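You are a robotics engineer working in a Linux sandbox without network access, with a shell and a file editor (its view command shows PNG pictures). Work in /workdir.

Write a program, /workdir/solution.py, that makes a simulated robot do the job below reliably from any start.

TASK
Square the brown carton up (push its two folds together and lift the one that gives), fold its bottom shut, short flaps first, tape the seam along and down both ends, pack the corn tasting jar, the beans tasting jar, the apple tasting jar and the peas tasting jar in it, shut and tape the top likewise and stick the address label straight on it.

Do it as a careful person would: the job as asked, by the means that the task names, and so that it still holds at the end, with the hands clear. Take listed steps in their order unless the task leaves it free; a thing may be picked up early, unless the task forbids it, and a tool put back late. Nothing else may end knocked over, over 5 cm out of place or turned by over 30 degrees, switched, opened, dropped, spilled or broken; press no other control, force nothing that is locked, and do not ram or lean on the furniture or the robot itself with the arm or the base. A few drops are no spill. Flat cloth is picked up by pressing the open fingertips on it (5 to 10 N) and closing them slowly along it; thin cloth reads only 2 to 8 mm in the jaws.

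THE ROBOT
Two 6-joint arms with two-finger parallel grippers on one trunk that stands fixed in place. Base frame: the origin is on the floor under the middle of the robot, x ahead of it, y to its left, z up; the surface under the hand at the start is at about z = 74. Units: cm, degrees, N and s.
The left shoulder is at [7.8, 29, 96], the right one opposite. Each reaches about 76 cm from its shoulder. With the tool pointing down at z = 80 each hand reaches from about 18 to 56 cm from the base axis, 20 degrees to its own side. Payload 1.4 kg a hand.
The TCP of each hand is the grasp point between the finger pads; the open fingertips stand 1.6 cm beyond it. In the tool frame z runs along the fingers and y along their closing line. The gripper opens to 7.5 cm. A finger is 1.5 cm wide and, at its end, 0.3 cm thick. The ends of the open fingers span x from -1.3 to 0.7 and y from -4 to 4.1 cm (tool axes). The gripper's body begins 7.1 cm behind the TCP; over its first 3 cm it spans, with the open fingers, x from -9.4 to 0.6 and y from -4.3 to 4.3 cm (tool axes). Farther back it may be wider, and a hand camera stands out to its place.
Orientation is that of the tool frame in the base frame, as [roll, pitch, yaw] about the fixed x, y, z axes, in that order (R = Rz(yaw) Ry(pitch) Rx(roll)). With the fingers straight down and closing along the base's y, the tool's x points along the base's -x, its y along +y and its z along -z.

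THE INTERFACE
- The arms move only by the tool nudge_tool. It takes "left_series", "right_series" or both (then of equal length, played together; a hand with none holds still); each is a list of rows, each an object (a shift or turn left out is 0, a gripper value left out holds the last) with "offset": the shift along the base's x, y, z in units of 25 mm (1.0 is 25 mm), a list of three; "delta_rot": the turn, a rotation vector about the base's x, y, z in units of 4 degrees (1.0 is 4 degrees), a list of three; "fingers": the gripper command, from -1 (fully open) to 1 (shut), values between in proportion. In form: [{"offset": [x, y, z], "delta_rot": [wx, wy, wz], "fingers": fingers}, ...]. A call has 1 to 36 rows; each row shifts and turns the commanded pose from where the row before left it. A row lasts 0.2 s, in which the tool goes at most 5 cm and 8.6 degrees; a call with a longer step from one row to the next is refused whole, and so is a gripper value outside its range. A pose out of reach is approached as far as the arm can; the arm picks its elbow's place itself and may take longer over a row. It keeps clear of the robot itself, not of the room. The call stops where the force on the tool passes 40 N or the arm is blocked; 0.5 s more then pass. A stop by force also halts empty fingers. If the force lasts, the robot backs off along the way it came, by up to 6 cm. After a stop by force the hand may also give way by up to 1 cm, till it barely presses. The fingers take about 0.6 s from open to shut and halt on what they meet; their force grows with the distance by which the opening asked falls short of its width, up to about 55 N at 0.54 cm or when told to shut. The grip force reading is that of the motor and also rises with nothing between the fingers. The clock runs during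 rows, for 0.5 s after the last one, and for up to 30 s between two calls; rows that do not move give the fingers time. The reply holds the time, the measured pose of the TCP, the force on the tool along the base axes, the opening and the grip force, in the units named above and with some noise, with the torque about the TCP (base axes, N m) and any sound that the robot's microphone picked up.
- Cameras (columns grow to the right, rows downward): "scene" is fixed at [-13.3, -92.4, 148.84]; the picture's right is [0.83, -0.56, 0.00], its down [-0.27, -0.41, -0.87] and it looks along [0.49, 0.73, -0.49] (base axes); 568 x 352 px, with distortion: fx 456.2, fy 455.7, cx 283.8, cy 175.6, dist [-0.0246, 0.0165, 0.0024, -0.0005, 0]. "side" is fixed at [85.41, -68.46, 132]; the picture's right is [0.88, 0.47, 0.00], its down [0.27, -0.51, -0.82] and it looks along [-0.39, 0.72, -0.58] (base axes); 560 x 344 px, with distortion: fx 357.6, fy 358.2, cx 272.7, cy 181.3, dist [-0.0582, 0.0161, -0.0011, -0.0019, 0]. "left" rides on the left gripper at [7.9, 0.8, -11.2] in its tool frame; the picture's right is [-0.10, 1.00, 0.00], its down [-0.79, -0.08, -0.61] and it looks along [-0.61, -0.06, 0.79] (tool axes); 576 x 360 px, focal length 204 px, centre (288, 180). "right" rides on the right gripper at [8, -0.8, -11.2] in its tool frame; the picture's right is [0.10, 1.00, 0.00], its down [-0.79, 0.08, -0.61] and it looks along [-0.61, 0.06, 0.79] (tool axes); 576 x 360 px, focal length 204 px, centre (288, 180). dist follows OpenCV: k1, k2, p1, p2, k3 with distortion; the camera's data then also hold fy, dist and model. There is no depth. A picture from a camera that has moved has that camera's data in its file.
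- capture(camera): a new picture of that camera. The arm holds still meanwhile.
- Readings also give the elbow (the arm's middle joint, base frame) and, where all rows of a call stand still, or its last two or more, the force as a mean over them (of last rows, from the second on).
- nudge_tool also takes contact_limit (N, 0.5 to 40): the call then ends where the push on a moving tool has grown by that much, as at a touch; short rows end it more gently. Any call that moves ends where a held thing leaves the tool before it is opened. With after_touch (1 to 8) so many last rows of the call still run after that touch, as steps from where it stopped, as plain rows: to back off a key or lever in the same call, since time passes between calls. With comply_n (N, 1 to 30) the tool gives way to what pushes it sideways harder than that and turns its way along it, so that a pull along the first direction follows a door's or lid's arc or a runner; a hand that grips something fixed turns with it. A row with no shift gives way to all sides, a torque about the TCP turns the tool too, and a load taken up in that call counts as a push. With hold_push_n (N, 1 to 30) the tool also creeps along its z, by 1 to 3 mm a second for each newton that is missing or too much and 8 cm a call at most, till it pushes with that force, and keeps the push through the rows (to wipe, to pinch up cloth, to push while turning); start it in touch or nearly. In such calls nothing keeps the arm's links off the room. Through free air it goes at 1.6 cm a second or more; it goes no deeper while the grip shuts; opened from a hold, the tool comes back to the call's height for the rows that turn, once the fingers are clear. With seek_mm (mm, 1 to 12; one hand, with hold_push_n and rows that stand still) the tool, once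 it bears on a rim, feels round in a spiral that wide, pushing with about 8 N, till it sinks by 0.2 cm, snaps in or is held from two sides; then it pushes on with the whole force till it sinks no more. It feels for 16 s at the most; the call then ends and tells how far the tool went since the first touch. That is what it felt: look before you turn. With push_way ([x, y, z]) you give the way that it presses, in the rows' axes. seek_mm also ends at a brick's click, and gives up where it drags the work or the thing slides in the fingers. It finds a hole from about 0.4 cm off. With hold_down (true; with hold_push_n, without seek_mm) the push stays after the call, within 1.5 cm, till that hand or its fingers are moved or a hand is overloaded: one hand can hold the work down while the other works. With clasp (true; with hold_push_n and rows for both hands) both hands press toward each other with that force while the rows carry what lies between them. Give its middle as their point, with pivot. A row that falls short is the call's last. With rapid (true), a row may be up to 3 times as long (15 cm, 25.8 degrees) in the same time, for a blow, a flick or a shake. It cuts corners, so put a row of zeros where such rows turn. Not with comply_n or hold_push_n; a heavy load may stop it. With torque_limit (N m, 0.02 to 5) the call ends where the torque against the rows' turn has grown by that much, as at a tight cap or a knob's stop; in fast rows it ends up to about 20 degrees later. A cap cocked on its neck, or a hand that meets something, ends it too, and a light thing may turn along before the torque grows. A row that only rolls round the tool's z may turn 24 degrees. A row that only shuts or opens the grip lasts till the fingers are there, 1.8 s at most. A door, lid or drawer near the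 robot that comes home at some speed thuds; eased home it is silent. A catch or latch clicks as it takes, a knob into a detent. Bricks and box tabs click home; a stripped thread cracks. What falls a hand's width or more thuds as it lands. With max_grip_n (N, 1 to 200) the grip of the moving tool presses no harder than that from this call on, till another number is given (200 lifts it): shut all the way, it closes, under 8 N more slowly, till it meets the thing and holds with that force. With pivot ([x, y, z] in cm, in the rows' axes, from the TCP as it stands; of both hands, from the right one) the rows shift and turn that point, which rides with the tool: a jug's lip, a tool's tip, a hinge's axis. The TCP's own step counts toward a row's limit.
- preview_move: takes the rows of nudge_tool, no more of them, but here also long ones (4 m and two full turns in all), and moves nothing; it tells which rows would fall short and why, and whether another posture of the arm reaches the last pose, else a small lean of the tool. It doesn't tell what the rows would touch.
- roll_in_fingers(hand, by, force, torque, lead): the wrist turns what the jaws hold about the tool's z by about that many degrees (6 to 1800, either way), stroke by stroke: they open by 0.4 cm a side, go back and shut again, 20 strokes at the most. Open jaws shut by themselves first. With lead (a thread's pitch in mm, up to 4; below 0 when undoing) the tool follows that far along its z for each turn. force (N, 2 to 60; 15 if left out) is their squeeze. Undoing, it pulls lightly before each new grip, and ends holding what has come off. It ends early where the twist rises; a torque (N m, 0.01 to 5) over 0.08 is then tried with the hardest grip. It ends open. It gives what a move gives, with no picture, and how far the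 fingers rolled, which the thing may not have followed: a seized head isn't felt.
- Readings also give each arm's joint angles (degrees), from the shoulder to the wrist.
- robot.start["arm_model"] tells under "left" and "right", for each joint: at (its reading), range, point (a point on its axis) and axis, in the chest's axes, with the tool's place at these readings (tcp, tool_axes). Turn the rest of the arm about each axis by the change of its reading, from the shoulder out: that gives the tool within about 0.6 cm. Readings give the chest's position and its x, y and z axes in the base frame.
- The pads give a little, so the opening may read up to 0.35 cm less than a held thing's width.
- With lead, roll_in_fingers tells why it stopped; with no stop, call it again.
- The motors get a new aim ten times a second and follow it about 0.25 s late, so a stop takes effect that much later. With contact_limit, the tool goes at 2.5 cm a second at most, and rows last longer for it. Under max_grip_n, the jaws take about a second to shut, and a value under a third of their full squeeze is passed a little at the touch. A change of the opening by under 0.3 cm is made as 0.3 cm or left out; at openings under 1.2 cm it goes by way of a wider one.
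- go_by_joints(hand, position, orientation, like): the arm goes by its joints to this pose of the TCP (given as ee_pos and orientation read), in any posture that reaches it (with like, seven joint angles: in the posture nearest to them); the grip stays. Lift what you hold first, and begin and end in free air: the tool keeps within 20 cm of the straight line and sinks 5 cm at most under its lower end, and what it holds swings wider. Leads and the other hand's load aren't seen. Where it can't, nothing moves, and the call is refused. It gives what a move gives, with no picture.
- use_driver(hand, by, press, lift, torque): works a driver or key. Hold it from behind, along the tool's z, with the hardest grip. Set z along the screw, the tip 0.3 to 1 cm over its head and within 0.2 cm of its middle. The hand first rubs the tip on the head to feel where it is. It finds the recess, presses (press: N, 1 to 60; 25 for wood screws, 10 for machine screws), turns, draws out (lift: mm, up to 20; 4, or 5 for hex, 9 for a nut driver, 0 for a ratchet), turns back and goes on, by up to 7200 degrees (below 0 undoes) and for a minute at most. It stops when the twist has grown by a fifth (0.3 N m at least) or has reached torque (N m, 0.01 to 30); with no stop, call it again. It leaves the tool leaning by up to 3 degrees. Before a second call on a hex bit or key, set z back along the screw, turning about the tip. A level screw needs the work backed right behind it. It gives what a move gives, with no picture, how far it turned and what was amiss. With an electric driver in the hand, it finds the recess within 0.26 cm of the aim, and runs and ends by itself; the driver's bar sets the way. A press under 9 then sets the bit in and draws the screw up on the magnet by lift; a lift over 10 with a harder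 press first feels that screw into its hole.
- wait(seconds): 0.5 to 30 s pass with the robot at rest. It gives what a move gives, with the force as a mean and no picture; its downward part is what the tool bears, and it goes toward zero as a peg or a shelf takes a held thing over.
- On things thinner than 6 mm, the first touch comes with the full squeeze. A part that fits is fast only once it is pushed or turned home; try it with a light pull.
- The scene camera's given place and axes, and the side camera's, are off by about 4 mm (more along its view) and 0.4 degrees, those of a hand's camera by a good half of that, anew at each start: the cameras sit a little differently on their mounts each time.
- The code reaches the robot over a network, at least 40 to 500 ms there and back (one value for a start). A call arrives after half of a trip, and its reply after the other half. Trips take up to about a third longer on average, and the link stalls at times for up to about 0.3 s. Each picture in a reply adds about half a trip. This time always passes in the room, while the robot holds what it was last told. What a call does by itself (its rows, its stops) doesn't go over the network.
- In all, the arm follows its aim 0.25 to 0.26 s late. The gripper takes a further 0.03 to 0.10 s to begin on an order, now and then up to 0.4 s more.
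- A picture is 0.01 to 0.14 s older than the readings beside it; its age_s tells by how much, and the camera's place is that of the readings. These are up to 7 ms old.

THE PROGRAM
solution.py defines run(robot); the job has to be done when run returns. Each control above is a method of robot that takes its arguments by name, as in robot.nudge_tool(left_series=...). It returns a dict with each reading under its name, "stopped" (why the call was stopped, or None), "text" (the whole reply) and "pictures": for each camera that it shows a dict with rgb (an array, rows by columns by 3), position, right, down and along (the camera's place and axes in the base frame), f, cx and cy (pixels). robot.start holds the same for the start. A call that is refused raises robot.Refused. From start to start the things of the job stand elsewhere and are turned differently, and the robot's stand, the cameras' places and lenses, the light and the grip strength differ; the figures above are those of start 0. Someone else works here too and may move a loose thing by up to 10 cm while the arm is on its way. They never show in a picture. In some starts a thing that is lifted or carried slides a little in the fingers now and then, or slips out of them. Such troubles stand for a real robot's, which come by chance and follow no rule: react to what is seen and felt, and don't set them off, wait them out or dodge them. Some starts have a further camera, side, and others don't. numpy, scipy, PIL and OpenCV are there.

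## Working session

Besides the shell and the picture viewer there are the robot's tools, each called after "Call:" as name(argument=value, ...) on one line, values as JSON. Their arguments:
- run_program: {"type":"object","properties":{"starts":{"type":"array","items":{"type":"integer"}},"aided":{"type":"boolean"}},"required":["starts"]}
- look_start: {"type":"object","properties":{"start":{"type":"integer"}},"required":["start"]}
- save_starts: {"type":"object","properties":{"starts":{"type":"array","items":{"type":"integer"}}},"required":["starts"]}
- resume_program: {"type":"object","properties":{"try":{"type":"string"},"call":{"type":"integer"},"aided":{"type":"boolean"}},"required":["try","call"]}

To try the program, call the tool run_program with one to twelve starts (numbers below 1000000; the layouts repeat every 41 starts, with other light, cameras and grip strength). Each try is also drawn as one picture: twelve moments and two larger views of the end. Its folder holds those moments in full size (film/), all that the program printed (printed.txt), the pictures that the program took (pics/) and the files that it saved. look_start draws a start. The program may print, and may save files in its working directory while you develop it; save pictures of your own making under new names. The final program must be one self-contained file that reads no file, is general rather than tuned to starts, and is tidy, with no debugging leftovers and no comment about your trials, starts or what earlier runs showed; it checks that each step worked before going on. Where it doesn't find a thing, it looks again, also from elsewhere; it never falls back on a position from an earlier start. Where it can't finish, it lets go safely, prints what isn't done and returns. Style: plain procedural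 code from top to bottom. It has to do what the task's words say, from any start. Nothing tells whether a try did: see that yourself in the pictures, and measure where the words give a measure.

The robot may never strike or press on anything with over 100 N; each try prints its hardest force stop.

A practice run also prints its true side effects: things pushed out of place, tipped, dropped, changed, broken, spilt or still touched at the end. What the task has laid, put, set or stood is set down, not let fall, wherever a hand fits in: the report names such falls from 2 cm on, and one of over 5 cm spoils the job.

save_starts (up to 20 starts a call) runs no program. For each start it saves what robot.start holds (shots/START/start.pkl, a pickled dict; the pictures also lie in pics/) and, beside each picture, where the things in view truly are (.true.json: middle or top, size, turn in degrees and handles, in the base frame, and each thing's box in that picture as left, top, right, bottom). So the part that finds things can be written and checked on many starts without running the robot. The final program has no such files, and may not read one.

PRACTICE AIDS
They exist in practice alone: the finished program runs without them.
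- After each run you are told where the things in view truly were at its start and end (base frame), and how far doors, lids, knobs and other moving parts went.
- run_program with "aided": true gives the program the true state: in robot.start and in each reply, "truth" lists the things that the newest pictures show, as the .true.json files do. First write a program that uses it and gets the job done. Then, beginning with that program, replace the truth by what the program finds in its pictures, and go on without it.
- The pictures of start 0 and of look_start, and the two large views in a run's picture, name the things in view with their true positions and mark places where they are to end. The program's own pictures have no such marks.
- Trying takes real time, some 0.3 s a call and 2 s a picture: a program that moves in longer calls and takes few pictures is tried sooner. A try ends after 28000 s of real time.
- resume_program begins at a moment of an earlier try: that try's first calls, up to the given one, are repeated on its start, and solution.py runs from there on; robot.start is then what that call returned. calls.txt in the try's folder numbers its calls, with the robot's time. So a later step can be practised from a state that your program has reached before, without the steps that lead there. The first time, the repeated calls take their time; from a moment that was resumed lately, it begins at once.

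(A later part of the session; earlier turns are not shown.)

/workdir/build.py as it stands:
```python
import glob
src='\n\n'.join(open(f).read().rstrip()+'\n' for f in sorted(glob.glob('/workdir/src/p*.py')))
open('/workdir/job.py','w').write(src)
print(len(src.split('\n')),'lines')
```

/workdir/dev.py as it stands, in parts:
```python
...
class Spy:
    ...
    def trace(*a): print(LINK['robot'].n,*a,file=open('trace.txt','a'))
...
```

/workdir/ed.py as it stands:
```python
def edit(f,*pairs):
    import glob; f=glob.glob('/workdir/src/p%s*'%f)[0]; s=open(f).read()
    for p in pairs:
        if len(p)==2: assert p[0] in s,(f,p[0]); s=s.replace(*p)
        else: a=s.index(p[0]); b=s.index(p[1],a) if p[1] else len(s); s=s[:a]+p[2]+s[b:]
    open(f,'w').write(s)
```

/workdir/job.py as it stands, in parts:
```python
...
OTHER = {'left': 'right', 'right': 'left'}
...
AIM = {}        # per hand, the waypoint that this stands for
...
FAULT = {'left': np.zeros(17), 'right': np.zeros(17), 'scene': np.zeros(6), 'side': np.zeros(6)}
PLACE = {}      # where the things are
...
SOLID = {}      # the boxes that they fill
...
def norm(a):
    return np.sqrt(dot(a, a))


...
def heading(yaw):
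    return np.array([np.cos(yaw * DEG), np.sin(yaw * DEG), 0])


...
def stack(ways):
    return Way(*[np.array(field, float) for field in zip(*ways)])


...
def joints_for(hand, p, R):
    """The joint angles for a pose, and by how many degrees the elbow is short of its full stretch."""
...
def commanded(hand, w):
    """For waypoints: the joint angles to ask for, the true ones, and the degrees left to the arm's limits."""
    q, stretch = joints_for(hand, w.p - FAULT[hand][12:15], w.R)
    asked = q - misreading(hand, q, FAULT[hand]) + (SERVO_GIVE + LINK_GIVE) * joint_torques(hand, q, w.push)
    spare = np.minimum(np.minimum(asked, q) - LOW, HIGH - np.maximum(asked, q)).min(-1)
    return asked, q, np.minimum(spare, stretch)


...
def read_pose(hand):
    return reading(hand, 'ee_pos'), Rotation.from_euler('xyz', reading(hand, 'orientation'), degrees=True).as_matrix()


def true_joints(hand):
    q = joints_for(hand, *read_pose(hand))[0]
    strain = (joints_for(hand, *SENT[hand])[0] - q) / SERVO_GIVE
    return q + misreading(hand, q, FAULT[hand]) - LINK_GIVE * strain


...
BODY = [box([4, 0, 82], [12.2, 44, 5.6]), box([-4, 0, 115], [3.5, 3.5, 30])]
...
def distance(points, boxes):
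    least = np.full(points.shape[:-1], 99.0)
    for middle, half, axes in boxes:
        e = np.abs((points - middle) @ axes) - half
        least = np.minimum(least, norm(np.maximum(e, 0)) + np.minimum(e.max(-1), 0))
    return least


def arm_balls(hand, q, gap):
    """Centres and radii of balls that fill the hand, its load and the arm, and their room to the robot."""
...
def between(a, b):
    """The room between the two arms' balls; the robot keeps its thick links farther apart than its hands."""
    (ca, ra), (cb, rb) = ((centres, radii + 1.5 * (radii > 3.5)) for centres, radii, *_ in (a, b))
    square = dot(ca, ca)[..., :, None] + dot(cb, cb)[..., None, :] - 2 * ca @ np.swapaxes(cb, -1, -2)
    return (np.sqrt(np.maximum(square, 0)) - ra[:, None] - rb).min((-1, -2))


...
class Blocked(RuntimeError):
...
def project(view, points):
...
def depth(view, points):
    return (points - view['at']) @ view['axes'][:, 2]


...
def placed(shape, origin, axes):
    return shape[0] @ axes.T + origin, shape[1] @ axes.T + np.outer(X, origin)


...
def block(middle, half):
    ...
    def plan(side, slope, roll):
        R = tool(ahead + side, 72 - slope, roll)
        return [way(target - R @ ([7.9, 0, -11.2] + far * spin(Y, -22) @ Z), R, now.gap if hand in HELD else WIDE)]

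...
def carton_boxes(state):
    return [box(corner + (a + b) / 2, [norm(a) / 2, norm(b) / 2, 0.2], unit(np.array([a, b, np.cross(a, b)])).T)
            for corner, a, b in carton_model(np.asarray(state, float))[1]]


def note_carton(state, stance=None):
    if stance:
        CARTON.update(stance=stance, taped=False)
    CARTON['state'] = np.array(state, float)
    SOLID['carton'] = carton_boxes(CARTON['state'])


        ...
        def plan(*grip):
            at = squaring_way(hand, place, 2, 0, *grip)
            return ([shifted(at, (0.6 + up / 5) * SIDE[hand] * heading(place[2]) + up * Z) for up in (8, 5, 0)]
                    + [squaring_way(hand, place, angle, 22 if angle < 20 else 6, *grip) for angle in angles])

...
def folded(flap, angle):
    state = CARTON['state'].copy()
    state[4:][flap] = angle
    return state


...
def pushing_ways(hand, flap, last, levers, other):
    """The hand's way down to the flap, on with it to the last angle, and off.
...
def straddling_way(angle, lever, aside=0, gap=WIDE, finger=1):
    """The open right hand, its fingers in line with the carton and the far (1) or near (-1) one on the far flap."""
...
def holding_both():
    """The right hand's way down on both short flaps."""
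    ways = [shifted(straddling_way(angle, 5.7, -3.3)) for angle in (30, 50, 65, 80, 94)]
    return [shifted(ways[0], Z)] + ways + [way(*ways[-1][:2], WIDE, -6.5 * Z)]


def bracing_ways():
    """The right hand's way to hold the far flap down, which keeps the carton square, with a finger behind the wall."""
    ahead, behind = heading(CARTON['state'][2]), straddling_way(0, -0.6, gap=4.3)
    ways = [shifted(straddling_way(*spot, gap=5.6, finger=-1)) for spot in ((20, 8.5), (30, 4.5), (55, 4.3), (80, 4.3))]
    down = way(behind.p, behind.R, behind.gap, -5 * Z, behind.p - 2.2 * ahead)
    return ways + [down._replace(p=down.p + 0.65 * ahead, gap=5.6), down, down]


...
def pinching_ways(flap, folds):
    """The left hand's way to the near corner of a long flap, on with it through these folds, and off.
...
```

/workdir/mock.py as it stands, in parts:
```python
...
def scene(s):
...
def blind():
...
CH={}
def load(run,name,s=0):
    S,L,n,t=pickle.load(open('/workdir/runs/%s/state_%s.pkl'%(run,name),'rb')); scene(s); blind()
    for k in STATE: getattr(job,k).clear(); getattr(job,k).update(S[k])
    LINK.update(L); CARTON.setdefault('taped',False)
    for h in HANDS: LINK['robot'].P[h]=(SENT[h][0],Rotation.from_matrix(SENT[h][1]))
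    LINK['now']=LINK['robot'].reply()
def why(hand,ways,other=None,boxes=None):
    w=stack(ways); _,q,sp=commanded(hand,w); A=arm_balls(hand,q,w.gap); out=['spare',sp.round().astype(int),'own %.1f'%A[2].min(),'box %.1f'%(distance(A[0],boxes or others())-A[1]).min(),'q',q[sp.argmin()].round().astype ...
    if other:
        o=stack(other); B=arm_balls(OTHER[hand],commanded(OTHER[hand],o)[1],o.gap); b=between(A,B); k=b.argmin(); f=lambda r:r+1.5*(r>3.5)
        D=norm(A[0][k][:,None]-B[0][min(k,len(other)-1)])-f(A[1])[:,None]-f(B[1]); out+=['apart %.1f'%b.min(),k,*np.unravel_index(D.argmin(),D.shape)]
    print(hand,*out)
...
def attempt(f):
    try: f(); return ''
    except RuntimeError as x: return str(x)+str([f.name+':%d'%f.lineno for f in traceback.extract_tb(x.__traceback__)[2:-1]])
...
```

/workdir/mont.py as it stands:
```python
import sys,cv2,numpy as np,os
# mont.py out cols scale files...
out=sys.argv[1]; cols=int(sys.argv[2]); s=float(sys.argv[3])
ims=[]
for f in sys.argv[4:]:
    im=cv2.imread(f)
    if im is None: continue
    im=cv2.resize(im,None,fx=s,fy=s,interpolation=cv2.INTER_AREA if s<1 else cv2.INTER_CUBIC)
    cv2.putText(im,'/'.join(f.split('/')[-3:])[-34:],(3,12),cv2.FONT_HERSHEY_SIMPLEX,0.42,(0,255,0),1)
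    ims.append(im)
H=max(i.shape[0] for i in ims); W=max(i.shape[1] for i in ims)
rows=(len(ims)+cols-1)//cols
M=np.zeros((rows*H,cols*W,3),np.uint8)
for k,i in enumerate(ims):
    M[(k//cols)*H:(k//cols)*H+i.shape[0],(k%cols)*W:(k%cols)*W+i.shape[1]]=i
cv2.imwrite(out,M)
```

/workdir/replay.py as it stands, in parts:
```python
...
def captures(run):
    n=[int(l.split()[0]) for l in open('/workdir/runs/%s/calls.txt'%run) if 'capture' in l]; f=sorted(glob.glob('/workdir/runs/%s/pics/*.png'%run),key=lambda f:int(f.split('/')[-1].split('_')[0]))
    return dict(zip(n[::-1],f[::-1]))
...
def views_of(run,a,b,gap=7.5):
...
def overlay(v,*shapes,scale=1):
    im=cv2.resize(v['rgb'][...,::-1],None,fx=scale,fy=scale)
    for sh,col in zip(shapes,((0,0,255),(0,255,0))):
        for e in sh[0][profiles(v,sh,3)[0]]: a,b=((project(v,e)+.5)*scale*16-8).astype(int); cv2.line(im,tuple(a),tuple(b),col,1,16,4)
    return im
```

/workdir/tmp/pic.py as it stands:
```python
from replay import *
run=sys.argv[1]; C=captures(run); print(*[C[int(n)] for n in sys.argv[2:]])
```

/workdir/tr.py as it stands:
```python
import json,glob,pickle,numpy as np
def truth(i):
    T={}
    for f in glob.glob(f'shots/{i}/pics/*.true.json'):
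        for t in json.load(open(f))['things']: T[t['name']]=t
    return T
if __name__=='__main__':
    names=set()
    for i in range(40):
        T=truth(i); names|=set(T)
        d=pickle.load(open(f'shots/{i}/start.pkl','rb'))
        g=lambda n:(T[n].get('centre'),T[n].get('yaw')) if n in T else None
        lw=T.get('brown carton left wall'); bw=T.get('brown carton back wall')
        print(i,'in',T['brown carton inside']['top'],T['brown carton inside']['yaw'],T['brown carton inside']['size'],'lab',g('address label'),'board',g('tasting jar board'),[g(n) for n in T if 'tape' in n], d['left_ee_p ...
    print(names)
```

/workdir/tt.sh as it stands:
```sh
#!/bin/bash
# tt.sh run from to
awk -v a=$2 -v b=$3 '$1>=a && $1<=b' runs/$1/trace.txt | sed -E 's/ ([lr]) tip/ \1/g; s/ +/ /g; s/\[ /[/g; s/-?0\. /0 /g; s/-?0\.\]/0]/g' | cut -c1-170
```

```bash
cd /workdir && for r in runs/135* runs/140*; do grep -E "would meet|can't take|STOP" $r/log.txt | while read a n rest; do echo "$(basename $r) $(echo $rest | sed 's/.*the arm//; s/.*held thing/held/' | cut -c1-55) | $(./tt.sh $(basename $r) $n $n | head -1 | cut -c1-110)"; done; done; cat > tmp/forces.py <<'E'
import sys,re,glob,numpy as np
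for f in sorted(glob.glob('/workdir/runs/%s*/trace.txt'%sys.argv[1])):
    for l in open(f):
        for m in re.finditer(r'([lr]) tip\[(.*?)\] d\[(.*?)\] F\[(.*?)\] T\[(.*?)\]',l):
            F=np.array(m[4].split(),float); T=np.array(m[5].split(),float)
            if np.linalg.norm(T)>1.5 or np.linalg.norm(F)>float(sys.argv[2]): print(f.split('/')[3],*l.split()[:2],m[1],' '.join(m[2].split()),F,T)
E
./py tmp/forces.py 140 31;  ./py tmp/forces.py 135 31
```

```text
135_start101 held left the tool; the commanded pose | 
135_start116 held left the tool; the commanded pose | 
135_start118 stopped in row 9 (left hand): the force on the tool pas | 
135_start118 stopped in row 3 (left hand): the force on the tool pas | 
135_start118 stopped in row 1 (left hand): the force on the tool pas | 95 hands_at l[32. 0.7 74. ] d[0 0 0] F[-1 5 7] T[0 0 0] w0.0 r[53.1 -24.5 75.4] d[0 0 0] F[3 0 0] T[0 0 0] w4.
135_start119 held left the tool; the commanded pose | 
135_start119 held left the tool; the commanded pose | 
135_start127 held left the tool; the commanded pose | 
135_start130  can't take that pose from this posture; short by 0.0 c | 516 set_jaws l[34.6 -13.3 86.5] d[0 0 0] F[0 0 0] T[0 0 0] w3.0
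140_start118  would meet the robot's body; short by 1.8 cm and 5.0 d | 493 travel l[31.5 -3.6 84.9] d[0 0 0] F[-2 2 1] T[0 0 0] w4.5
140_start118  would meet the robot's body; short by 1.3 cm and 4.0 d | 494 travel l[31.4 -3.9 84.9] d[0 0 0] F[0 2 0] T[0 0 0] w4.5
140_start129 held left the tool; the commanded pose | 
140_start165  would meet the robot's body; short by 0.6 cm and 0.0 d | 491 crease_far_flap l[31.2 -5.5 84.8] d[0 0 0] F[-1 0 1] T[0 0 0] w4.5
140_start169  would meet the other arm; short by 0.6 cm and 1.0 degr | 632 run_tape l[43.5 -11.6 84.4] d[0 0 0] F[0 0 -1] T[-0.1 0 0 ] w5.0
140_start173 held left the tool; the commanded pose | 
140_start173 held left the tool; the commanded pose | 
140_start173  would meet the robot's body; short by 0.5 cm and 1.0 d | 478 travel l[30.9 -4.2 85.4] d[0 0 0] F[2 1 1] T[0 0 -0.3] w4.5
140_start173 held left the tool; the commanded pose | 
140_start177 held left the tool; the commanded pose i | 
140_start177  would meet the other arm; short by 1.4 cm and 2.0 degr | 335 travel r[22.6 25.9 86.6] d[0 0 0] F[-1 -4 1] T[0 0 0] w7.5
140_start177  would meet the other arm; short by 1.4 cm and 2.0 degr | 336 travel r[22.6 25.9 86.6] d[0 0 0] F[-1 -2 0] T[0 0 0] w7.5
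140_start177  can't take that pose from this posture; short by 0.0 c | 580 set_jaws l[34.9 -12.8 86.5] d[0 0 0] F[0 0 0] T[0 0 0] w3.0
140_start178  would meet the robot's body; short by 0.6 cm and 1.0 d | 564 travel l[31.5 -4.8 85.3] d[0 0 0] F[0 1 -1] T[0 0 0] w4.5
140_start178  would meet the robot's body; short by 0.8 cm and 1.0 d | 565 crease_far_flap l[31.5 -4.8 85.3] d[0 0 0] F[-1 1 0] T[0 0 0] w4.5
140_start179  would meet the robot's body; short by 0.7 cm and 3.0 d | 484 travel l[30.3 -4.4 85.8] d[0 0 0] F[-1 2 0] T[0 0 0] w4.5
140_start179  would meet the robot's body; short by 0.4 cm and 0.0 d | 486 crease_far_flap l[29.9 -5.2 85. ] d[0 0 0] F[1 9 38] T[3.2 5.1 -1.3] w4.5
140_start118 261 run_tape l 46.2 -4.8 89.6 [-2.  1. 31.] [-0.  -0.1  0. ]
140_start118 637 run_tape l 45.3 -3.8 82.8 [-2.  3. 31.] [ 0.1 -0.2 -0.1]
140_start129 616 run_tape l 45.5 -3.5 82.7 [-2.  5. 31.] [ 0.1 -0.  -0.1]
140_start165 165 crease_long_flap l 36. -11.5 94.1 [-3.  1. 13.] [1.5 0.  0.4]
140_start172 282 run_tape l 45.9 -4.7 89.5 [-2.  3. 31.] [ 0.  -0.2  0. ]
140_start172 650 run_tape l 45.2 -3.3 82.8 [-2.  3. 32.] [ 0.1 -0.3 -0. ]
140_start173 152 crease_long_flap l 35.9 -11.2 94.2 [-2.  0. 14.] [1.8 0.3 0.3]
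140_start173 606 run_tape l 45.7 -4.7 82.8 [-2.  2. 33.] [ 0.1 -0.3  0. ]
140_start176 511 crease_long_flap l 36.9 -6.2 87.3 [-9.  4. 27.] [-1.1  3.3 -0.8]
140_start177 559 crease_long_flap l 37.1 -5.5 86.7 [-7.  6. 18.] [-1.   1.9 -0.9]
140_start177 649 run_tape l 45.4 -4.1 82.7 [-1.  2. 31.] [ 0.1 -0.3 -0. ]
140_start177 656 roll r 20.5 -11.6 92.5 [-8. -2. -3.] [-0.4  1.5 -0.1]
140_start178 326 run_tape l 46.1 -5.8 89.4 [-4.  2. 32.] [ 0.1 -0.4  0.1]
140_start178 707 run_tape l 45.4 -4. 82.8 [-2.  4. 32.] [ 0.1 -0.1  0. ]
140_start179 485 travel l 30. -5.2 85.5 [ 2.  9. 31.] [ 2.5  4.2 -1.2]
140_start179 486 crease_far_flap l 29.9 -5.2 85. [ 1.  9. 38.] [ 3.2  5.1 -1.3]
135_start101 72 hands_at l 38.2 -7.2 74.2 [-10.   8.  18.] [ 0.1 -1.5  0.7]
135_start116 550 run_tape l 50. -13.4 82.8 [-4.  8. 36.] [ 0.1 -0.6  0.1]
135_start118 71 hands_at l 32.6 -0.2 73.9 [-9. 20. 29.] [ 0. -0.  0.]
135_start118 72 hands_at l 32.6 -0.2 73.9 [-9. 20. 29.] [ 0.  -0.   0.1]
135_start118 92 hands_at l 32.1 0.6 74. [-8. 19. 30.] [-0.   0.1 -0. ]
135_start118 93 hands_at l 32.1 0.6 74. [-7. 18. 25.] [-0.1  0.1 -0. ]
135_start119 567 roll r 27. -15.4 93.4 [-12.   1.  -4.] [-0.2  1.7 -0.1]
135_start119 568 roll r 27.8 -15.4 94. [-12.  -1.  -1.] [-0.4  1.5 -0.1]
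135_start125 60 raise_walls l 46.2 5.5 74. [-4. 29. 16.] [0.2 0.  0. ]
135_start125 148 crease_long_flap l 35.7 -11.6 94.3 [-2. -1. 14.] [1.7 0.1 0.2]
135_start125 265 roll r 20.6 -10.2 99. [-8. -1. -2.] [-0.2  1.5 -0.2]
135_start127 91 raise_walls l 45.3 7.1 74. [-11.  25.  15.] [ 0.6 -0.8  0.6]
135_start127 102 hands_at l 45.6 7.7 74.3 [-19.   8.  24.] [ 0.7 -2.2  1.4]
135_start127 103 hands_at l 45.5 7.7 74.4 [-11.   6.  15.] [ 0.5 -1.3  0.8]
135_start127 104 hands_at l 45.4 7.7 74.4 [-13.   7.  16.] [ 0.5 -1.4  0.9]
135_start127 105 hands_at l 45.4 7.7 74.4 [-13.   5.  15.] [ 0.4 -1.4  0.9]
135_start127 107 raise_walls l 45.5 7.7 74.2 [-18.  16.  22.] [ 0.8 -2.   1.3]
135_start127 108 raise_walls l 45.4 7.9 74. [-16.  26.  22.] [ 0.9 -1.6  1. ]
135_start127 109 raise_walls l 45.6 7.8 74.1 [-14.  11.  19.] [ 0.9 -1.7  1. ]
135_start127 299 run_tape l 46.1 -5.4 89.5 [-2.  2. 31.] [ 0.2 -0.1  0.1]
135_start127 309 roll r 23.1 -8.2 101. [-11.  -2.  -2.] [-0.4  1.4 -0.4]
135_start127 656 roll r 21.2 -11.6 92.4 [-8. -2. -3.] [-0.3  1.6 -0.2]
135_start127 658 roll r 23.1 -11.1 94. [-9. -3. -2.] [-0.4  1.4 -0.4]
135_start127 734 roll r 21.1 -11.4 92.2 [-8. -2. -2.] [-0.3  1.5 -0. ]
135_start130 74 raise_walls l 37. 2.4 73.8 [-12.  27.  22.] [0.3 0.2 0. ]
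135_start134 248 run_tape l 47.2 -7. 89.5 [-2.  2. 31.] [ 0.1 -0.1  0.1]
135_start134 600 run_tape l 46.7 -6.6 82.8 [ 0.  5. 34.] [ 0.   0.2 -0.1]
135_start134 607 roll r 22.9 -13.8 91.9 [-9. -2. -2.] [-0.4  1.6 -0.2]
135_start134 609 roll r 24.7 -13.5 93.4 [-9. -2. -3.] [-0.4  1.4 -0.4]
135_start161 232 run_tape l 46.6 -7.7 89.6 [-1.  2. 32.] [ 0.1 -0.4  0.1]
135_start161 530 run_tape l 46.4 -5.4 82.8 [-2.  4. 33.] [ 0.  -0.2  0. ]
```

```bash
cd /workdir && sed -n 60,80p mock.py; cat tmp/t11.py; cat > tmp/b1.py <<'E'
from replay import *
for run,n in (('140_start179',483),('140_start118',492),('140_start165',489),('140_start173',477),('140_start178',563)):
    scene(0); blind(); C=captures(run); n=max(k for k in C if k<=n); views_of(run,n,n)
    ahead = heading(CARTON['state'][2])
    ways = [straddling_way(angle, 5.7) for angle in np.linspace(CARTON['state'][4 + FAR], 97, 9)]
    b=job.pushing_ways('left', NEAR, 0, (0.8, 0.8), ways[-1:])
    print(run,CARTON['state'].round(1),PLACE['work'],list(CH.values())[-1]); CH.clear(); why('left',b[:3])
    w=stack(b[:3]); q=commanded('left',w)[1]; c,r,own=arm_balls('left',q,w.gap); d=distance(c,BODY)-r; k=d[1].argmin(); print(own,k-len(HAND_BALLS),c[1,k])
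    b=job.pushing_ways('left', NEAR, 84, (6, 3), bracing_ways()[-1:] * 10 + holding_both()[-1:] * 2); print(list(CH.values())[-1]); why('left',b)
E
./py tmp/b1.py
```

```text
    def ch(*a,**k):
        r=c0(*a,**k); L.append('%s%s%.1f'%(a[0][0],str(r[0]).replace(' ',''),r[1])); return r
    r0=job.clasping_rooms
    def cr(*a):
        r=r0(*a); L.append('cl%d:%.1f'%(r.argmax(),r.max())); return r
    s0=job.send
    def send(tracks,*a,**k):
        f=[x.name+':%d'%x.lineno for x in traceback.extract_stack() if x.name not in('send','go','move','both','roll')][-1]
        for h,t in tracks.items():
            w=stack(t); _,q,sp=commanded(h,w); A=arm_balls(h,q,w.gap); o=stack(tracks.get(OTHER[h],[AIM[OTHER[h]]])); b=between(A,arm_balls(OTHER[h],commanded(OTHER[h],o)[1],o.gap)).min()
            if (sp.min()<2 or A[2].min()<0.3 or b<0.5) and not f.startswith('travel'): L.append('!%s %s sp%.0f own%.1f ap%.1f'%(f,h[0],sp.min(),A[2].min(),b))
        return s0(tracks,*a,**k)
    ro=job.roll; job.roll=lambda *a,**k:ro(*a,**k)-[0.5*(a[-1][1]>0.1),0]
    job.choose,job.clasping_rooms,job.send=ch,cr,send; job.see_gun=lambda *a:1; job.heard=lambda s:2 if s=='rip' else HEAR(); return L
HEAR=lambda c=[0]:(c.__setitem__(0,c[0]+1),c[0]%4==0)[1]
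def attempt(f):
    try: f(); return ''
    except RuntimeError as x: return str(x)+str([f.name+':%d'%f.lineno for f in traceback.extract_tb(x.__traceback__)[2:-1]])
def blame(hand,ways,skip=('table','flat carton','carton')):
    w=stack(ways); _,q,sp=commanded(hand,w); c,r,own=arm_balls(hand,q,w.gap); D={n:distance(c,B)-r for n,B in SOLID.items() if n not in skip}; n=min(D,key=lambda n:D[n].min())
    return '%s sp%d@%d own%.1f %s %.1f@%s'%(hand[0],sp.min(),sp.argmin(),own.min(),n,D[n].min(),tuple(int(x) for x in np.unravel_index(D[n].argmin(),D[n].shape)))
from mock import *
blind(); L=verbose(); job.seam_is_taped=lambda:True; job.fit=lambda *a:(0,1); job.see_label=lambda v,m,y,*a:(level(m,y),1)
job.fit_carton=lambda v,g,*a:(g,1)
def bad(): return [l[:50] for l in dict.fromkeys(L) if l[0]=='!' and 'r sp2' not in l or l[0]!='!' and float(re.split('[):]',l)[-1])<0.1]
def quiet(name):
    f=getattr(job,name)
    def g(*a):
        n=len(L); r=f(*a); del L[n:]; return r
    setattr(job,name,g)
for n in ('squaring_place','tipping_plan','label_grips'): quiet(n)
upto=int(sys.argv[1])
for s in map(int,sys.argv[2:]):
    scene(s); o=[]; t=time.time()
    for n,f in steps()[1:upto]:
        L.clear(); LINK['robot'].stop=1.9 if 'taped' in n else 5.1 if n in JARS else .3
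        e=attempt(f)
        if bad() or e: o+=[n.upper(),*bad(),e]
        if e: break
    print(s,'%ds'%(time.time()-t),*o,flush=True)
140_start179 [ 41.5  -9.5 -30.   89.4   2.7   0.1  -6.9  -4. ] [ 41.51  -9.5  -30.  ] ((0, 70, 0), np.float64(1.5245360029835666))
left spare [28 28 31] own 1.5 box 8.5 q [ 64  24 147 -58 121  13]
[1.52 1.52 3.08] -1 [18.62  3.72 80.79]
((15, 70, 0), np.float64(1.3498768686029758))
left spare [44 42 46 46 47 47 47 47 44 41 34 30] own 1.3 box 9.6 q [ 62  21 144 -52 120  12]
140_start118 [ 41.9  -9.5 -30.   90.6   1.2   0.1  -0.9  -4. ] [ 41.93  -9.5  -30.  ] ((0, 70, -27), np.float64(1.5145870302186983))
left spare [35 35 38] own 1.5 box 19.5 q [ 72  29 139 -50 138  -7]
[1.53 1.51 1.69] -1 [19.68  4.7  81.18]
((30, 70, 0), np.float64(1.5373215437233927))
left spare [62 60 64 62 59 57 54 51 46 41 34 30] own 2.0 box 20.2 q [ 64  20 145 -51 121  13]
140_start165 [ 41.5  -9.5 -30.   89.3   2.8   1.4  -6.1  -4. ] [ 41.51  -9.5  -30.  ] ((0, 70, 0), np.float64(0.9550071409222376))
left spare [26 26 30] own 1.0 box 7.9 q [ 64  24 149 -59 122  13]
[0.96 0.96 2.51] -1 [18.63  3.71 80.8 ]
((30, 70, 0), np.float64(1.420616051266905))
left spare [59 57 61 59 57 55 53 50 45 40 33 29] own 2.0 box 6.7 q [ 63  20 146 -53 121  13]
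140_start173 [ 41.5  -9.5 -30.   90.4   2.5  -0.5  -4.1  -4. ] [ 41.51  -9.5  -30.  ] ((0, 70, 0), np.float64(0.9920763026004131))
left spare [28 28 31] own 1.0 box 15.5 q [ 65  24 147 -57 122  13]
[0.99 0.99 2.55] -1 [18.65  3.69 80.81]
((30, 70, 0), np.float64(1.5192829078052588))
left spare [62 60 63 62 59 57 54 52 47 42 34 31] own 2.0 box 16.0 q [ 63  21 144 -52 121  13]
140_start178 [ 41.5  -9.5 -30.   90.9   0.7  -0.4  -2.7  -4. ] [ 41.51  -9.5  -30.  ] ((0, 70, -18), np.float64(1.4043176821938879))
left spare [32 32 36] own 1.4 box 9.0 q [ 70  26 142 -52 134   0]
[1.4  1.4  2.46] -1 [18.98  4.26 80.99]
((30, 70, 0), np.float64(1.558211310227987))
left spare [61 59 63 61 58 56 53 50 45 41 34 29] own 2.1 box 9.8 q [ 63  20 145 -52 121  12]
```

```bash
cd /workdir && ./tt.sh 140_start176 505 514; ./py mont.py tmp/a.png 2 1.2 $(./py tmp/pic.py 140_start179 490 491)
```

```text
506 travel l[34.3 0.9 90.8] d[-0.3 0 0 ] F[-1 1 0] T[0 0 0] w3.0
507 pinch_flap l[38.5 -1.6 87.5] d[-0.3 0 0.1] F[-2 2 0] T[0 0 0] w3.0
508 set_jaws l[38.6 -1.5 87.5] d[-0.3 0 0.1] F[0 1 0] T[0 0 0] w0.3
509 crease_long_flap l[37. -4.1 86.1] d[-0.3 0.1 0.1] F[-2 0 4] T[0.1 0.3 0.1] w0.3
510 crease_long_flap r[38.3 -16.3 91.4] d[0 -0.4 0.1] F[0 1 -1] T[0 0 0] w7.5
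511 crease_long_flap l[36.9 -6.2 87.3] d[-0.2 -1.4 2.2] F[-9 4 27] T[-1.1 3.3 -0.8] w0.4
512 travel r[30.7 -40 96.2] d[0.1 -0.3 0 ] F[-1 2 -2] T[0 0 0] w7.5
513 crease_long_flap l[37.3 -4.4 86.4] d[-0.2 -0.4 0.1] F[2 -1 2] T[-0.1 0 -0.1] w0.3
514 set_jaws l[37.1 -3.9 86.2] d[-0.3 0.1 -0.1] F[0 1 1] T[0 0 0] w3.0
```

View /workdir/tmp/a.png

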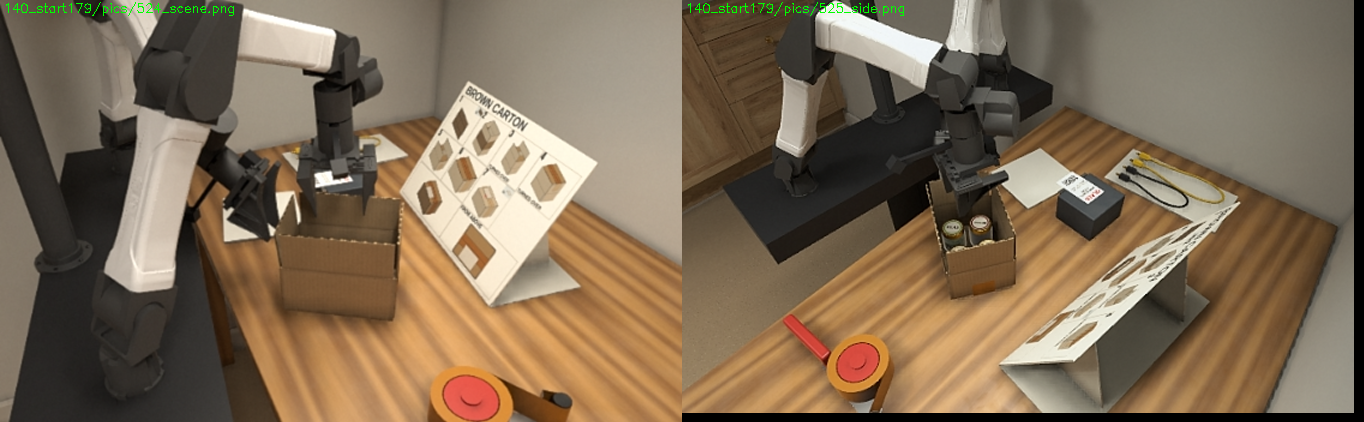

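```bash
cd /workdir && cat > tmp/b2.py <<'E'
from replay import *
scene(0); run='140_start179'; V=views_of(run,488,491); blind()
q=true_joints('left'); print(q,joints_for('left',*read_pose('left'))[0],FAULT['left'])
for qq in (q,joints_for('left',*read_pose('left'))[0]):
    c,r,own=arm_balls('left',qq,4.5); d=distance(c,BODY)-r; k=d.argmin(); print(own,k-len(HAND_BALLS),c[k],d[k])
ways = [straddling_way(angle, 5.7) for angle in np.linspace(CARTON['state'][4 + FAR], 97, 9)]
b=job.pushing_ways('left', NEAR, 0, (0.8, 0.8), ways[-1:]); print(CH); why('left',b[:3])
def edges(b): return placed(block((0,0,0),b[1]),b[0],b[2])
ims=[]
for v in V[2:]:
    v['clear'][:]=999
    im=overlay(v,edges(BODY[0]),scale=2.4)
    for p,rr in zip(c[-14:],r[-14:]): cv2.circle(im,tuple(((project(v,p)+.5)*2.4).astype(int)),int(2.4*rr*v['focus'][0]/depth(v,p)),(0,255,0),1)
    ims.append(im[:800,:800])
cv2.imwrite('tmp/a.png',np.hstack(ims))
E
./py tmp/b2.py
```

```text
[ 59.2   13.91 134.84 -19.74 105.46  22.12] [ 59.39  13.24 135.14 -15.58 107.67  20.65] [-0.18  0.43 -0.4  -4.47 -2.04  1.49  0.14  0.02  0.02  0.06 -0.15 -0.21 -1.11  0.35  0.37 -0.14  0.23]
0.45517424669560924 -1 [17.55  3.22 86.58] -0.6504451390457966
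0.10084405167194532 -1 [17.2   4.68 86.46] -1.0047753340694605
{'pushing_ways:1517l': ((0, 54, 9), np.float64(0.6321221683102938))}
left spare [40 39 43] own 0.7 box 12.3 q [ 59  17 136 -25 109  25]
```

View /workdir/tmp/a.png

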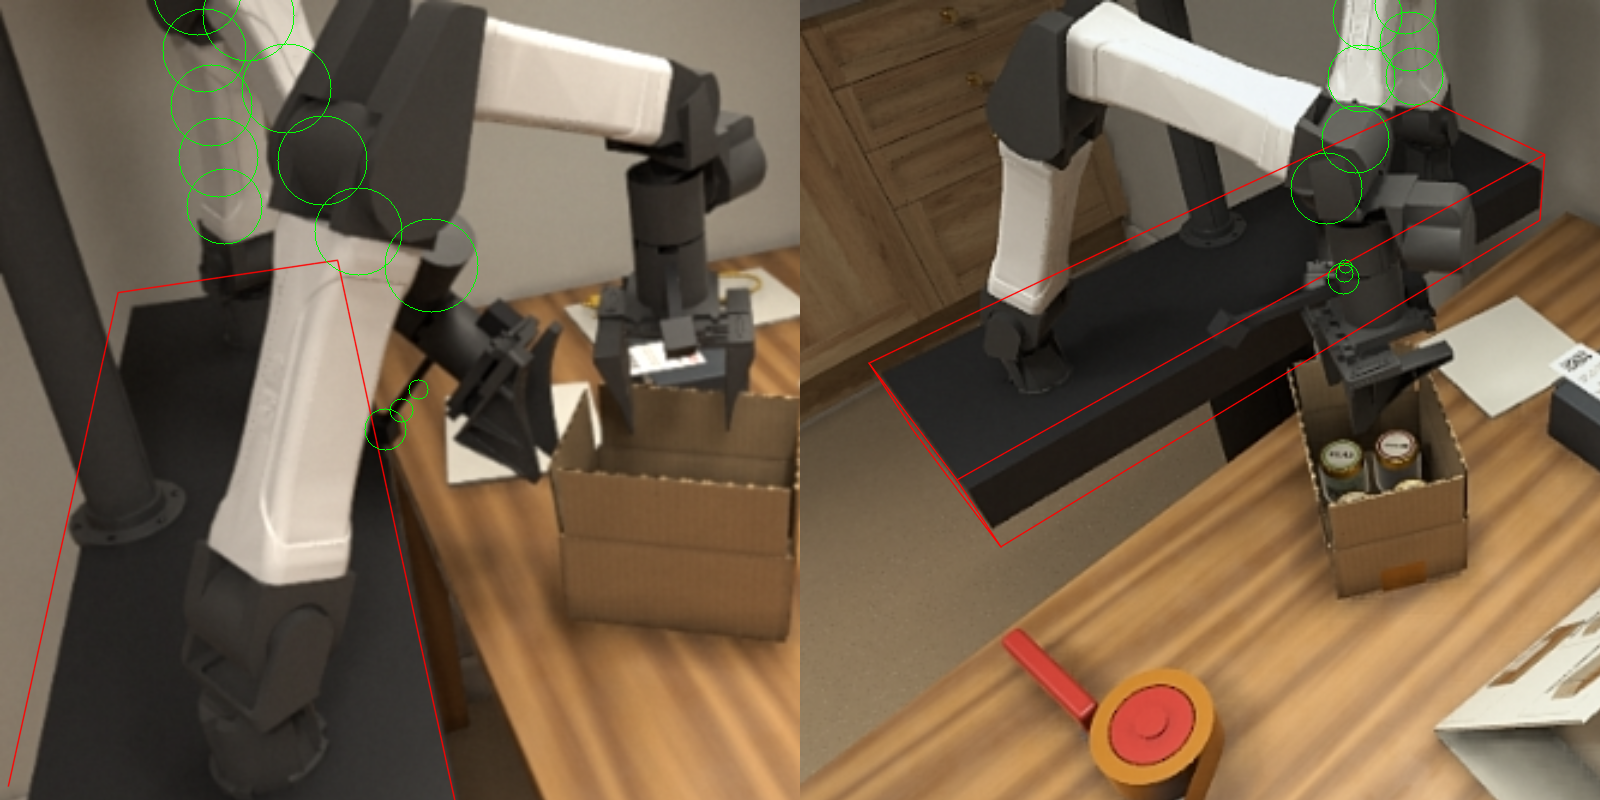

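```bash
cd /workdir && cat > tmp/b3.py <<'E'
from replay import *
for run,n in (('140_start176',505),('140_start177',554),('140_start173',148),('140_start165',160),('140_start118',520)):
    scene(0); blind(); C=captures(run); n=max(k for k in C if k<=n); views_of(run,n,n)
    for flap,f in ((LEFT,[24, 48, 65, 42]),):
        b=job.pinching_ways(flap,f); print(run,CARTON['stance'],CARTON['state'][:3].round(1),list(CH.values())[-1],FAULT['left'][[3,4,5,12,13,14]]); CH.clear(); why('left',b,[AIM['right']])
        w=stack(b); a,q,_=commanded('left',w); c,r,own=arm_balls('left',q,w.gap); d=distance(c,BODY)-r; k=d[5].argmin(); print(own,k-len(HAND_BALLS),c[5,k],q[5],a[5],c[5,len(HAND_BALLS)-4])
E
./py tmp/b3.py; ./tt.sh 140_start173 147 155; grep -h "^511 " runs/140_start176/calls.txt | cut -c1-300; python3 -c "
import pickle; d=pickle.load(open('/workdir/shots/0/start.pkl','rb')); print([j['range'] for j in d['arm_model']['left']['joints']])"
```

```text
140_start176 upright [ 40.8 -10.8 -28.8] ((55, 7.8), np.float64(-0.13107405527640825)) [ 4.14 -1.63 -1.16  1.33  0.22  0.17]
left spare [37 43 43 46 28 17 32 27] own -0.1 box 11.5 q [ 73  44 108 -15 161 -24] apart 0.7 3 7 18
[ 3.24  5.8   5.8   4.78  3.97  0.02  4.15 -0.11] -4 [ 19.68 -10.04  90.93] [ 72.99  43.88 108.17 -14.84 160.71 -23.54] [ 73.48  42.86 108.27 -18.85 161.23 -21.75] [ 19.68 -10.04  90.93]
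140_start177 upright [ 41.2 -10.4 -30.3] ((60, 7.8), np.float64(0.45422070166073913)) [ 0.03  0.94 -1.04 -0.21  0.22  0.27]
left spare [33 41 41 47 33 24 38 32] own 0.6 box 15.9 q [ 70  44 117 -42 154 -41] apart 1.3 3 7 18
[3.96 8.08 8.08 7.35 4.66 0.63 6.06 1.38] -4 [19.55 -7.72 90.5 ] [ 70.11  43.75 117.22 -41.61 154.47 -41.09] [ 69.67  43.41 117.46 -41.21 152.92 -39.42] [19.55 -7.72 90.5 ]
140_start173 on legs [ 41.9  -9.5 -26.3] ((70, 6), np.float64(5.6524866105259886)) [-3.58 -2.11  0.85 -0.54  0.57  0.44]
left spare [36 43 43 48 35 28 38 31] own 5.7 box 15.8 q [ 67  36 119 -49 148 -53] apart 16.1 5 34 41
[6.02 9.58 9.58 9.68 9.33 6.07 9.44 5.66] -4 [21.24 -6.56 96.18] [ 67.02  35.76 119.21 -49.17 147.94 -52.85] [ 67.16  35.77 118.7  -44.64 149.74 -53.07] [21.24 -6.56 96.18]
140_start165 on legs [ 41.9  -9.6 -28.2] ((70, 6), np.float64(5.97866960519502)) [ 0.15  1.61 -4.39 -0.53 -0.15  0.48]
left spare [41 48 48 47 40 33 43 36] own 6.0 box 8.3 q [ 66  34 123 -52 145 -54] apart 16.7 5 34 41
[6.35 9.63 9.63 9.72 9.39 6.04 9.5  5.98] -4 [21.27 -5.95 96.18] [ 66.24  34.33 122.7  -52.29 145.37 -54.13] [ 65.9   33.5  122.97 -51.62 143.35 -49.1 ] [21.27 -5.95 96.18]
140_start118 upright [ 41.5 -11.  -30.2] ((50, 6), np.float64(3.287491128592677)) [-1.2  -3.62 -0.21 -0.04  0.49  0.21]
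left spare [50 56 56 49 29 16 34 29] own 3.4 box 19.7 q [ 69  49  97  -7 159 -24] apart 4.6 7 34 43
[7.65 9.59 9.59 8.64 7.55 3.52 7.78 3.35] -4 [ 22.58 -11.9   91.32] [ 68.63  48.64  96.78  -6.66 158.82 -23.58] [ 69.44  47.92  97.58  -5.23 161.56 -22.74] [ 22.58 -11.9   91.32]
149 travel l[29.9 -12.1 98.3] d[-0.2 0 0.3] F[0 1 -1] T[0 0 0] w3.0
150 pinch_flap l[34.1 -13.2 94.1] d[0.1 0.5 0.3] F[0 -2 1] T[0 0 0] w3.0
151 set_jaws l[34.1 -13.3 94. ] d[0.1 0.3 0.2] F[0 -1 2] T[0.1 0.2 0 ] w0.2
152 crease_long_flap l[35.9 -11.2 94.2] d[0.6 0 1.3] F[-2 0 14] T[1.8 0.3 0.3] w0.8
153 crease_long_flap l[35.6 -10.9 93. ] d[0.2 0 0.4] F[2 -2 4] T[0.2 -0.2 -0.1] w0.2
154 travel r[32.1 -39.7 96. ] d[-0.1 -0.1 0 ] F[1 0 1] T[0 0 0] w7.5
155 crease_long_flap l[35.3 -11.7 93.6] d[0.2 -0.1 0.4] F[-2 1 2] T[-0.1 -0.3 0 ] w0.2
511 812.2 s nudge_toolTraceback (most recent call last):
  File "<string>", line 2, in <module>
    import pickle; d=pickle.load(open('/workdir/shots/0/start.pkl','rb')); print([j['range'] for j in d['arm_model']['left']['joints']])
                                                                                                      ~~~~~~~~~~~~~~~~~~~~~~^^^^^^^^^^
KeyError: 'joints'
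```

```bash
cd /workdir && cat > tmp/b3.py <<'E'
from replay import *
for run,n in (('140_start176',505),('140_start177',554),('140_start173',148),('140_start165',160),('140_start118',520)):
    scene(0); blind(); C=captures(run); n=max(k for k in C if k<=n); views_of(run,n,n)
    flap,f=(LEFT,[24, 48, 65, 42]) if CARTON['state'][5]<15 else (RIGHT,[24,40,47,32])
    b=job.pinching_ways(flap,f); print(run,flap,CARTON['stance'],CARTON['state'].round(1),list(CH.values())[-1]); CH.clear()
    w=stack(b); a,q,_=commanded('left',w); c,r,own=arm_balls('left',q,w.gap)
    for i in (4,5):
        B=carton_boxes(folded(flap,f[i-3])); D=np.array([distance(c[i],[x])-r for j,x in enumerate(B)]); D[3*flap+1]=9; j,k=np.unravel_index(D.argmin(),D.shape); print('  ',i,'face',divmod(j,3),'ball',k,D.min().round(1),c[i,k],'own',own[i].round(1))
E
./py tmp/b3.py
```

```text
140_start176 1 upright [ 40.8 -10.8 -28.8  90.4  92.   -1.   92.   -0.2] ((55, 7.8), np.float64(-0.13107405527640825))
   4 face (np.int64(3), np.int64(1)) ball 26 0.6 [ 28.26 -12.2   92.02] own 4.0
   5 face (np.int64(3), np.int64(1)) ball 19 -1.4 [ 29.95 -12.85  88.34] own 0.0
140_start177 1 upright [ 41.2 -10.4 -30.3  90.6  96.3   1.3  98.   -2.4] ((60, 7.8), np.float64(0.45422070166073913))
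   4 face (np.int64(3), np.int64(1)) ball 26 1.1 [ 27.8  -10.81  91.84] own 4.7
   5 face (np.int64(3), np.int64(1)) ball 19 -1.1 [ 29.54 -11.65  88.3 ] own 0.6
140_start173 3 on legs [ 41.9  -9.5 -26.3  87.4  86.1  32.8  77.7  -4.3] ((45, 6), np.float64(8.372781082567839))
   4 face (np.int64(1), np.int64(1)) ball 22 1.4 [32.62 -1.69 96.97] own 8.6
   5 face (np.int64(1), np.int64(1)) ball 16 0.4 [36.45 -3.37 97.49] own 8.4
140_start165 3 on legs [ 41.9  -9.6 -28.2  88.4  85.   32.5  85.   -3.4] ((45, 6), np.float64(8.62098342274756))
   4 face (np.int64(1), np.int64(1)) ball 22 1.2 [33.01 -1.58 96.97] own 8.8
   5 face (np.int64(1), np.int64(1)) ball 16 0.4 [36.78 -3.38 97.49] own 8.6
140_start118 1 upright [ 41.5 -11.  -30.2  89.9  48.7  -0.9  81.9  -1.1] ((50, 6), np.float64(3.287491128592677))
   4 face (np.int64(3), np.int64(1)) ball 23 -0.1 [ 30.35 -10.73  90.34] own 7.5
   5 face (np.int64(3), np.int64(1)) ball 19 -1.5 [ 32.89 -14.11  88.35] own 3.5
```

```bash
cd /workdir && cat > tmp/e2.py <<'E'
from ed import edit
edit(1,('''(2, 0, -11.2, 0.9, 0),
                         (5, 0, -11.2, 1.1, 0), (7.9, 0, -11.2, 2.0, 0)])''','''(2, 0, -12.2, 0.9, 0),
                         (5, 0, -12.2, 1.1, 0), (8.2, 0, -11.8, 2.3, 0)])'''),
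('''    own = np.minimum(own, (distance(centres, BODY) - radii).min(-1))
''','''    own = np.minimum(own, (distance(centres + np.minimum(FAULT[hand][12:15], 0), BODY) - radii).min(-1))
'''))
E
./py tmp/e2.py; python3 build.py; cat > tmp/w1.py <<'E'
from mock import *
blind(); M={}
s0=job.send
def send(tracks,*a,**k):
    f=[x.name for x in traceback.extract_stack() if x.name not in('send','go','move','both','roll','push_backed')][-1]
    for h,t in tracks.items():
        w=stack(t); _,q,sp=commanded(h,w); A=arm_balls(h,q,w.gap); o=stack(tracks.get(OTHER[h],[AIM[OTHER[h]]])); b=between(A,arm_balls(OTHER[h],commanded(OTHER[h],o)[1],o.gap)).min()
        if f!='travel':
            for k_,v in (('sp'+h[0],sp.min()),('own'+h[0],A[2].min()),('ap',b)): M[k_]=min(M.get(k_,(99,)),(round(float(v),1),f[:9]))
    return s0(tracks,*a,**k)
job.send=send
for a in sys.argv[2:]:
    p=np.array(eval(a),float); scene(12); M.clear(); CH.clear()
    for n in list(SOLID):
        if n not in('table','wall'): del SOLID[n]
    PLACE['work']=p; note_carton(np.r_[p,90,0,0,-3,0],sys.argv[1]); e=attempt(job.fold_short_flaps)+attempt(job.fold_long_flaps)
    print(a,*['%s %s %s |'%(k,*v) for k,v in sorted(M.items()) if k!='ownr'],*['%.1f'%v[1] for k,v in CH.items() if 'glance' not in k],e,flush=True)
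E
./py tmp/w1.py upright 41.5,-9.5,-30 43,-9.5,-30 44.5,-9.5,-30 46,-9.5,-30 44,-7.5,-30 44,-12,-30 46,-12,-30 46,-17,-30 48,-17,-30 44,-9.5,-35 44,-9.5,-25 45.5,-7.5,-30 & ./py tmp/w1.py 'on legs' 41.5,-9.5,-30 40,-11,-30 43,-8,-30 > tmp/o2.txt; wait; cat tmp/o2.txt
```

```text
2347 lines
41.5,-9.5,-30 ap 1.3 crease_lo | ownl 0.3 crease_fa | spl 10.3 fold_long | spr 21.3 push_near | 1.6 3.1 2.4 
43,-9.5,-30 ap 1.3 crease_lo | ownl 1.4 crease_fa | spl 20.6 fold_long | spr 17.8 push_near | 2.9 4.4 2.4 
44.5,-9.5,-30 ap 1.6 crease_lo | ownl 0.9 crease_lo | spl 12.1 fold_long | spr 16.1 push_near | 2.1 5.8 2.4 
46,-9.5,-30 ap 1.9 fold_shor | ownl 0.9 crease_lo | spl 12.9 crease_lo | spr 15.2 crease_fa | 2.9 6.8 2.4 
44,-7.5,-30 ap 1.6 crease_lo | ownl 0.6 crease_lo | spl 17.0 crease_lo | spr 18.1 push_near | 2.9 5.3 2.4 
44,-12,-30 ap 1.6 crease_lo | ownl 0.8 crease_lo | spl 25.3 crease_lo | spr 16.2 push_near | 2.9 5.3 2.4 
46,-12,-30 ap 1.9 fold_shor | ownl 1.1 crease_lo | spl 17.2 crease_lo | spr 17.5 push_near | 2.9 6.8 2.4 
46,-17,-30 ap 1.9 fold_shor | ownl 1.4 crease_lo | spl 21.4 fold_long | spr 17.1 push_near | 2.8 6.8 2.4 
48,-17,-30 ap 1.9 fold_shor | ownl 2.5 crease_lo | spl 19.7 crease_lo | spr 13.5 crease_fa | 2.6 7.1 2.4 
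44,-9.5,-35 ap 1.6 crease_lo | ownl 0.7 crease_lo | spl 13.0 fold_long | spr 18.0 push_near | 2.0 5.7 2.4 
44,-9.5,-25 ap 1.6 crease_lo | ownl 0.9 crease_lo | spl 12.5 fold_long | spr 16.4 push_near | 1.5 5.1 2.4 
45.5,-7.5,-30 ap 1.6 crease_lo | ownl 1.3 crease_lo | spl 15.5 fold_long | spr 13.9 crease_fa | 2.8 6.5 2.4 
41.5,-9.5,-30 ap 2.0 fold_shor | ownl 1.1 crease_fa | spl 8.7 crease_lo | spr 11.6 crease_fa | 3.1 8.0 2.4 
40,-11,-30 ap 1.8 fold_shor | ownl 0.7 crease_fa | spl 10.1 crease_lo | spr 11.4 push_near | 1.6 7.1 2.4 
43,-8,-30 ap 1.9 fold_shor | ownl 1.4 crease_fa | spl 14.7 crease_lo | spr 5.1 crease_fa | 3.1 9.1 2.4 
```

```bash
cd /workdir && cat > tmp/w2.py <<'E'
from mock import *
blind()
for a in sys.argv[2:]:
    p=np.array(eval(a),float); scene(12)
    note_carton(np.r_[p,90,92,0,92,0],sys.argv[1]); AIM['right']=holding_both()[-1]; print(a)
    def ch(hand,plan,options,*a,**k):
        for o in product((45,50,55,60,65,70),(6,7.8)): print(o,end=' '); why(hand,plan(*o),[AIM['right']])
        return o,1
    job.choose=ch; job.pinching_ways(LEFT,[24,48,65,42])
E
./py tmp/w2.py upright 45,-10,-30 | cut -c1-140
```

```text
45,-10,-30
(45, 6) left spare [61 67 67 55 34 20 39 35] own 6.2 box 8.9 q [ 64  51  90   2 158 -22] apart -2.0 4 12 16
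(45, 7.8) left spare [57 62 62 55 33 19 38 34] own 4.9 box 8.5 q [ 65  48  94   2 159 -19] apart -0.4 4 12 16
(50, 6) left spare [54 61 61 55 35 22 40 35] own 5.7 box 7.8 q [ 64  48  99 -16 156 -32] apart -1.5 4 12 16
(50, 7.8) left spare [50 56 56 55 34 21 39 34] own 4.3 box 7.4 q [ 65  46 103 -16 157 -30] apart 0.2 4 12 16
(55, 6) left spare [47 55 55 56 36 25 41 36] own 5.5 box 6.7 q [ 64  47 106 -31 153 -40] apart -1.1 4 6 12
(55, 7.8) left spare [43 51 51 55 35 24 40 35] own 4.0 box 6.3 q [ 65  45 110 -32 154 -39] apart 0.6 3 7 18
(60, 6) left spare [41 50 50 55 39 29 43 37] own 4.5 box 5.8 q [ 64  47 111 -44 149 -47] apart -0.7 4 6 12
(60, 7.8) left spare [37 46 46 51 37 28 42 36] own 3.7 box 5.2 q [ 65  45 115 -45 150 -46] apart 0.9 3 7 18
(65, 6) left spare [35 46 46 51 41 33 45 39] own 3.2 box 5.0 q [ 63  47 116 -55 145 -52] apart -0.4 4 6 12
(65, 7.8) left spare [31 42 42 46 40 32 44 37] own 2.4 box 4.3 q [ 47   3 144 -31 105   7] apart 1.3 3 7 18
(70, 6) left spare [30 42 42 43 35 24 38 38] own 2.2 box 4.3 q [ 63  48 119 -64 140 -56] apart -0.0 3 7 18
(70, 7.8) left spare [26 38 38 42 33 22 36 37] own 1.2 box 3.6 q [ 64  46 124 -66 142 -56] apart 1.6 3 7 18
```

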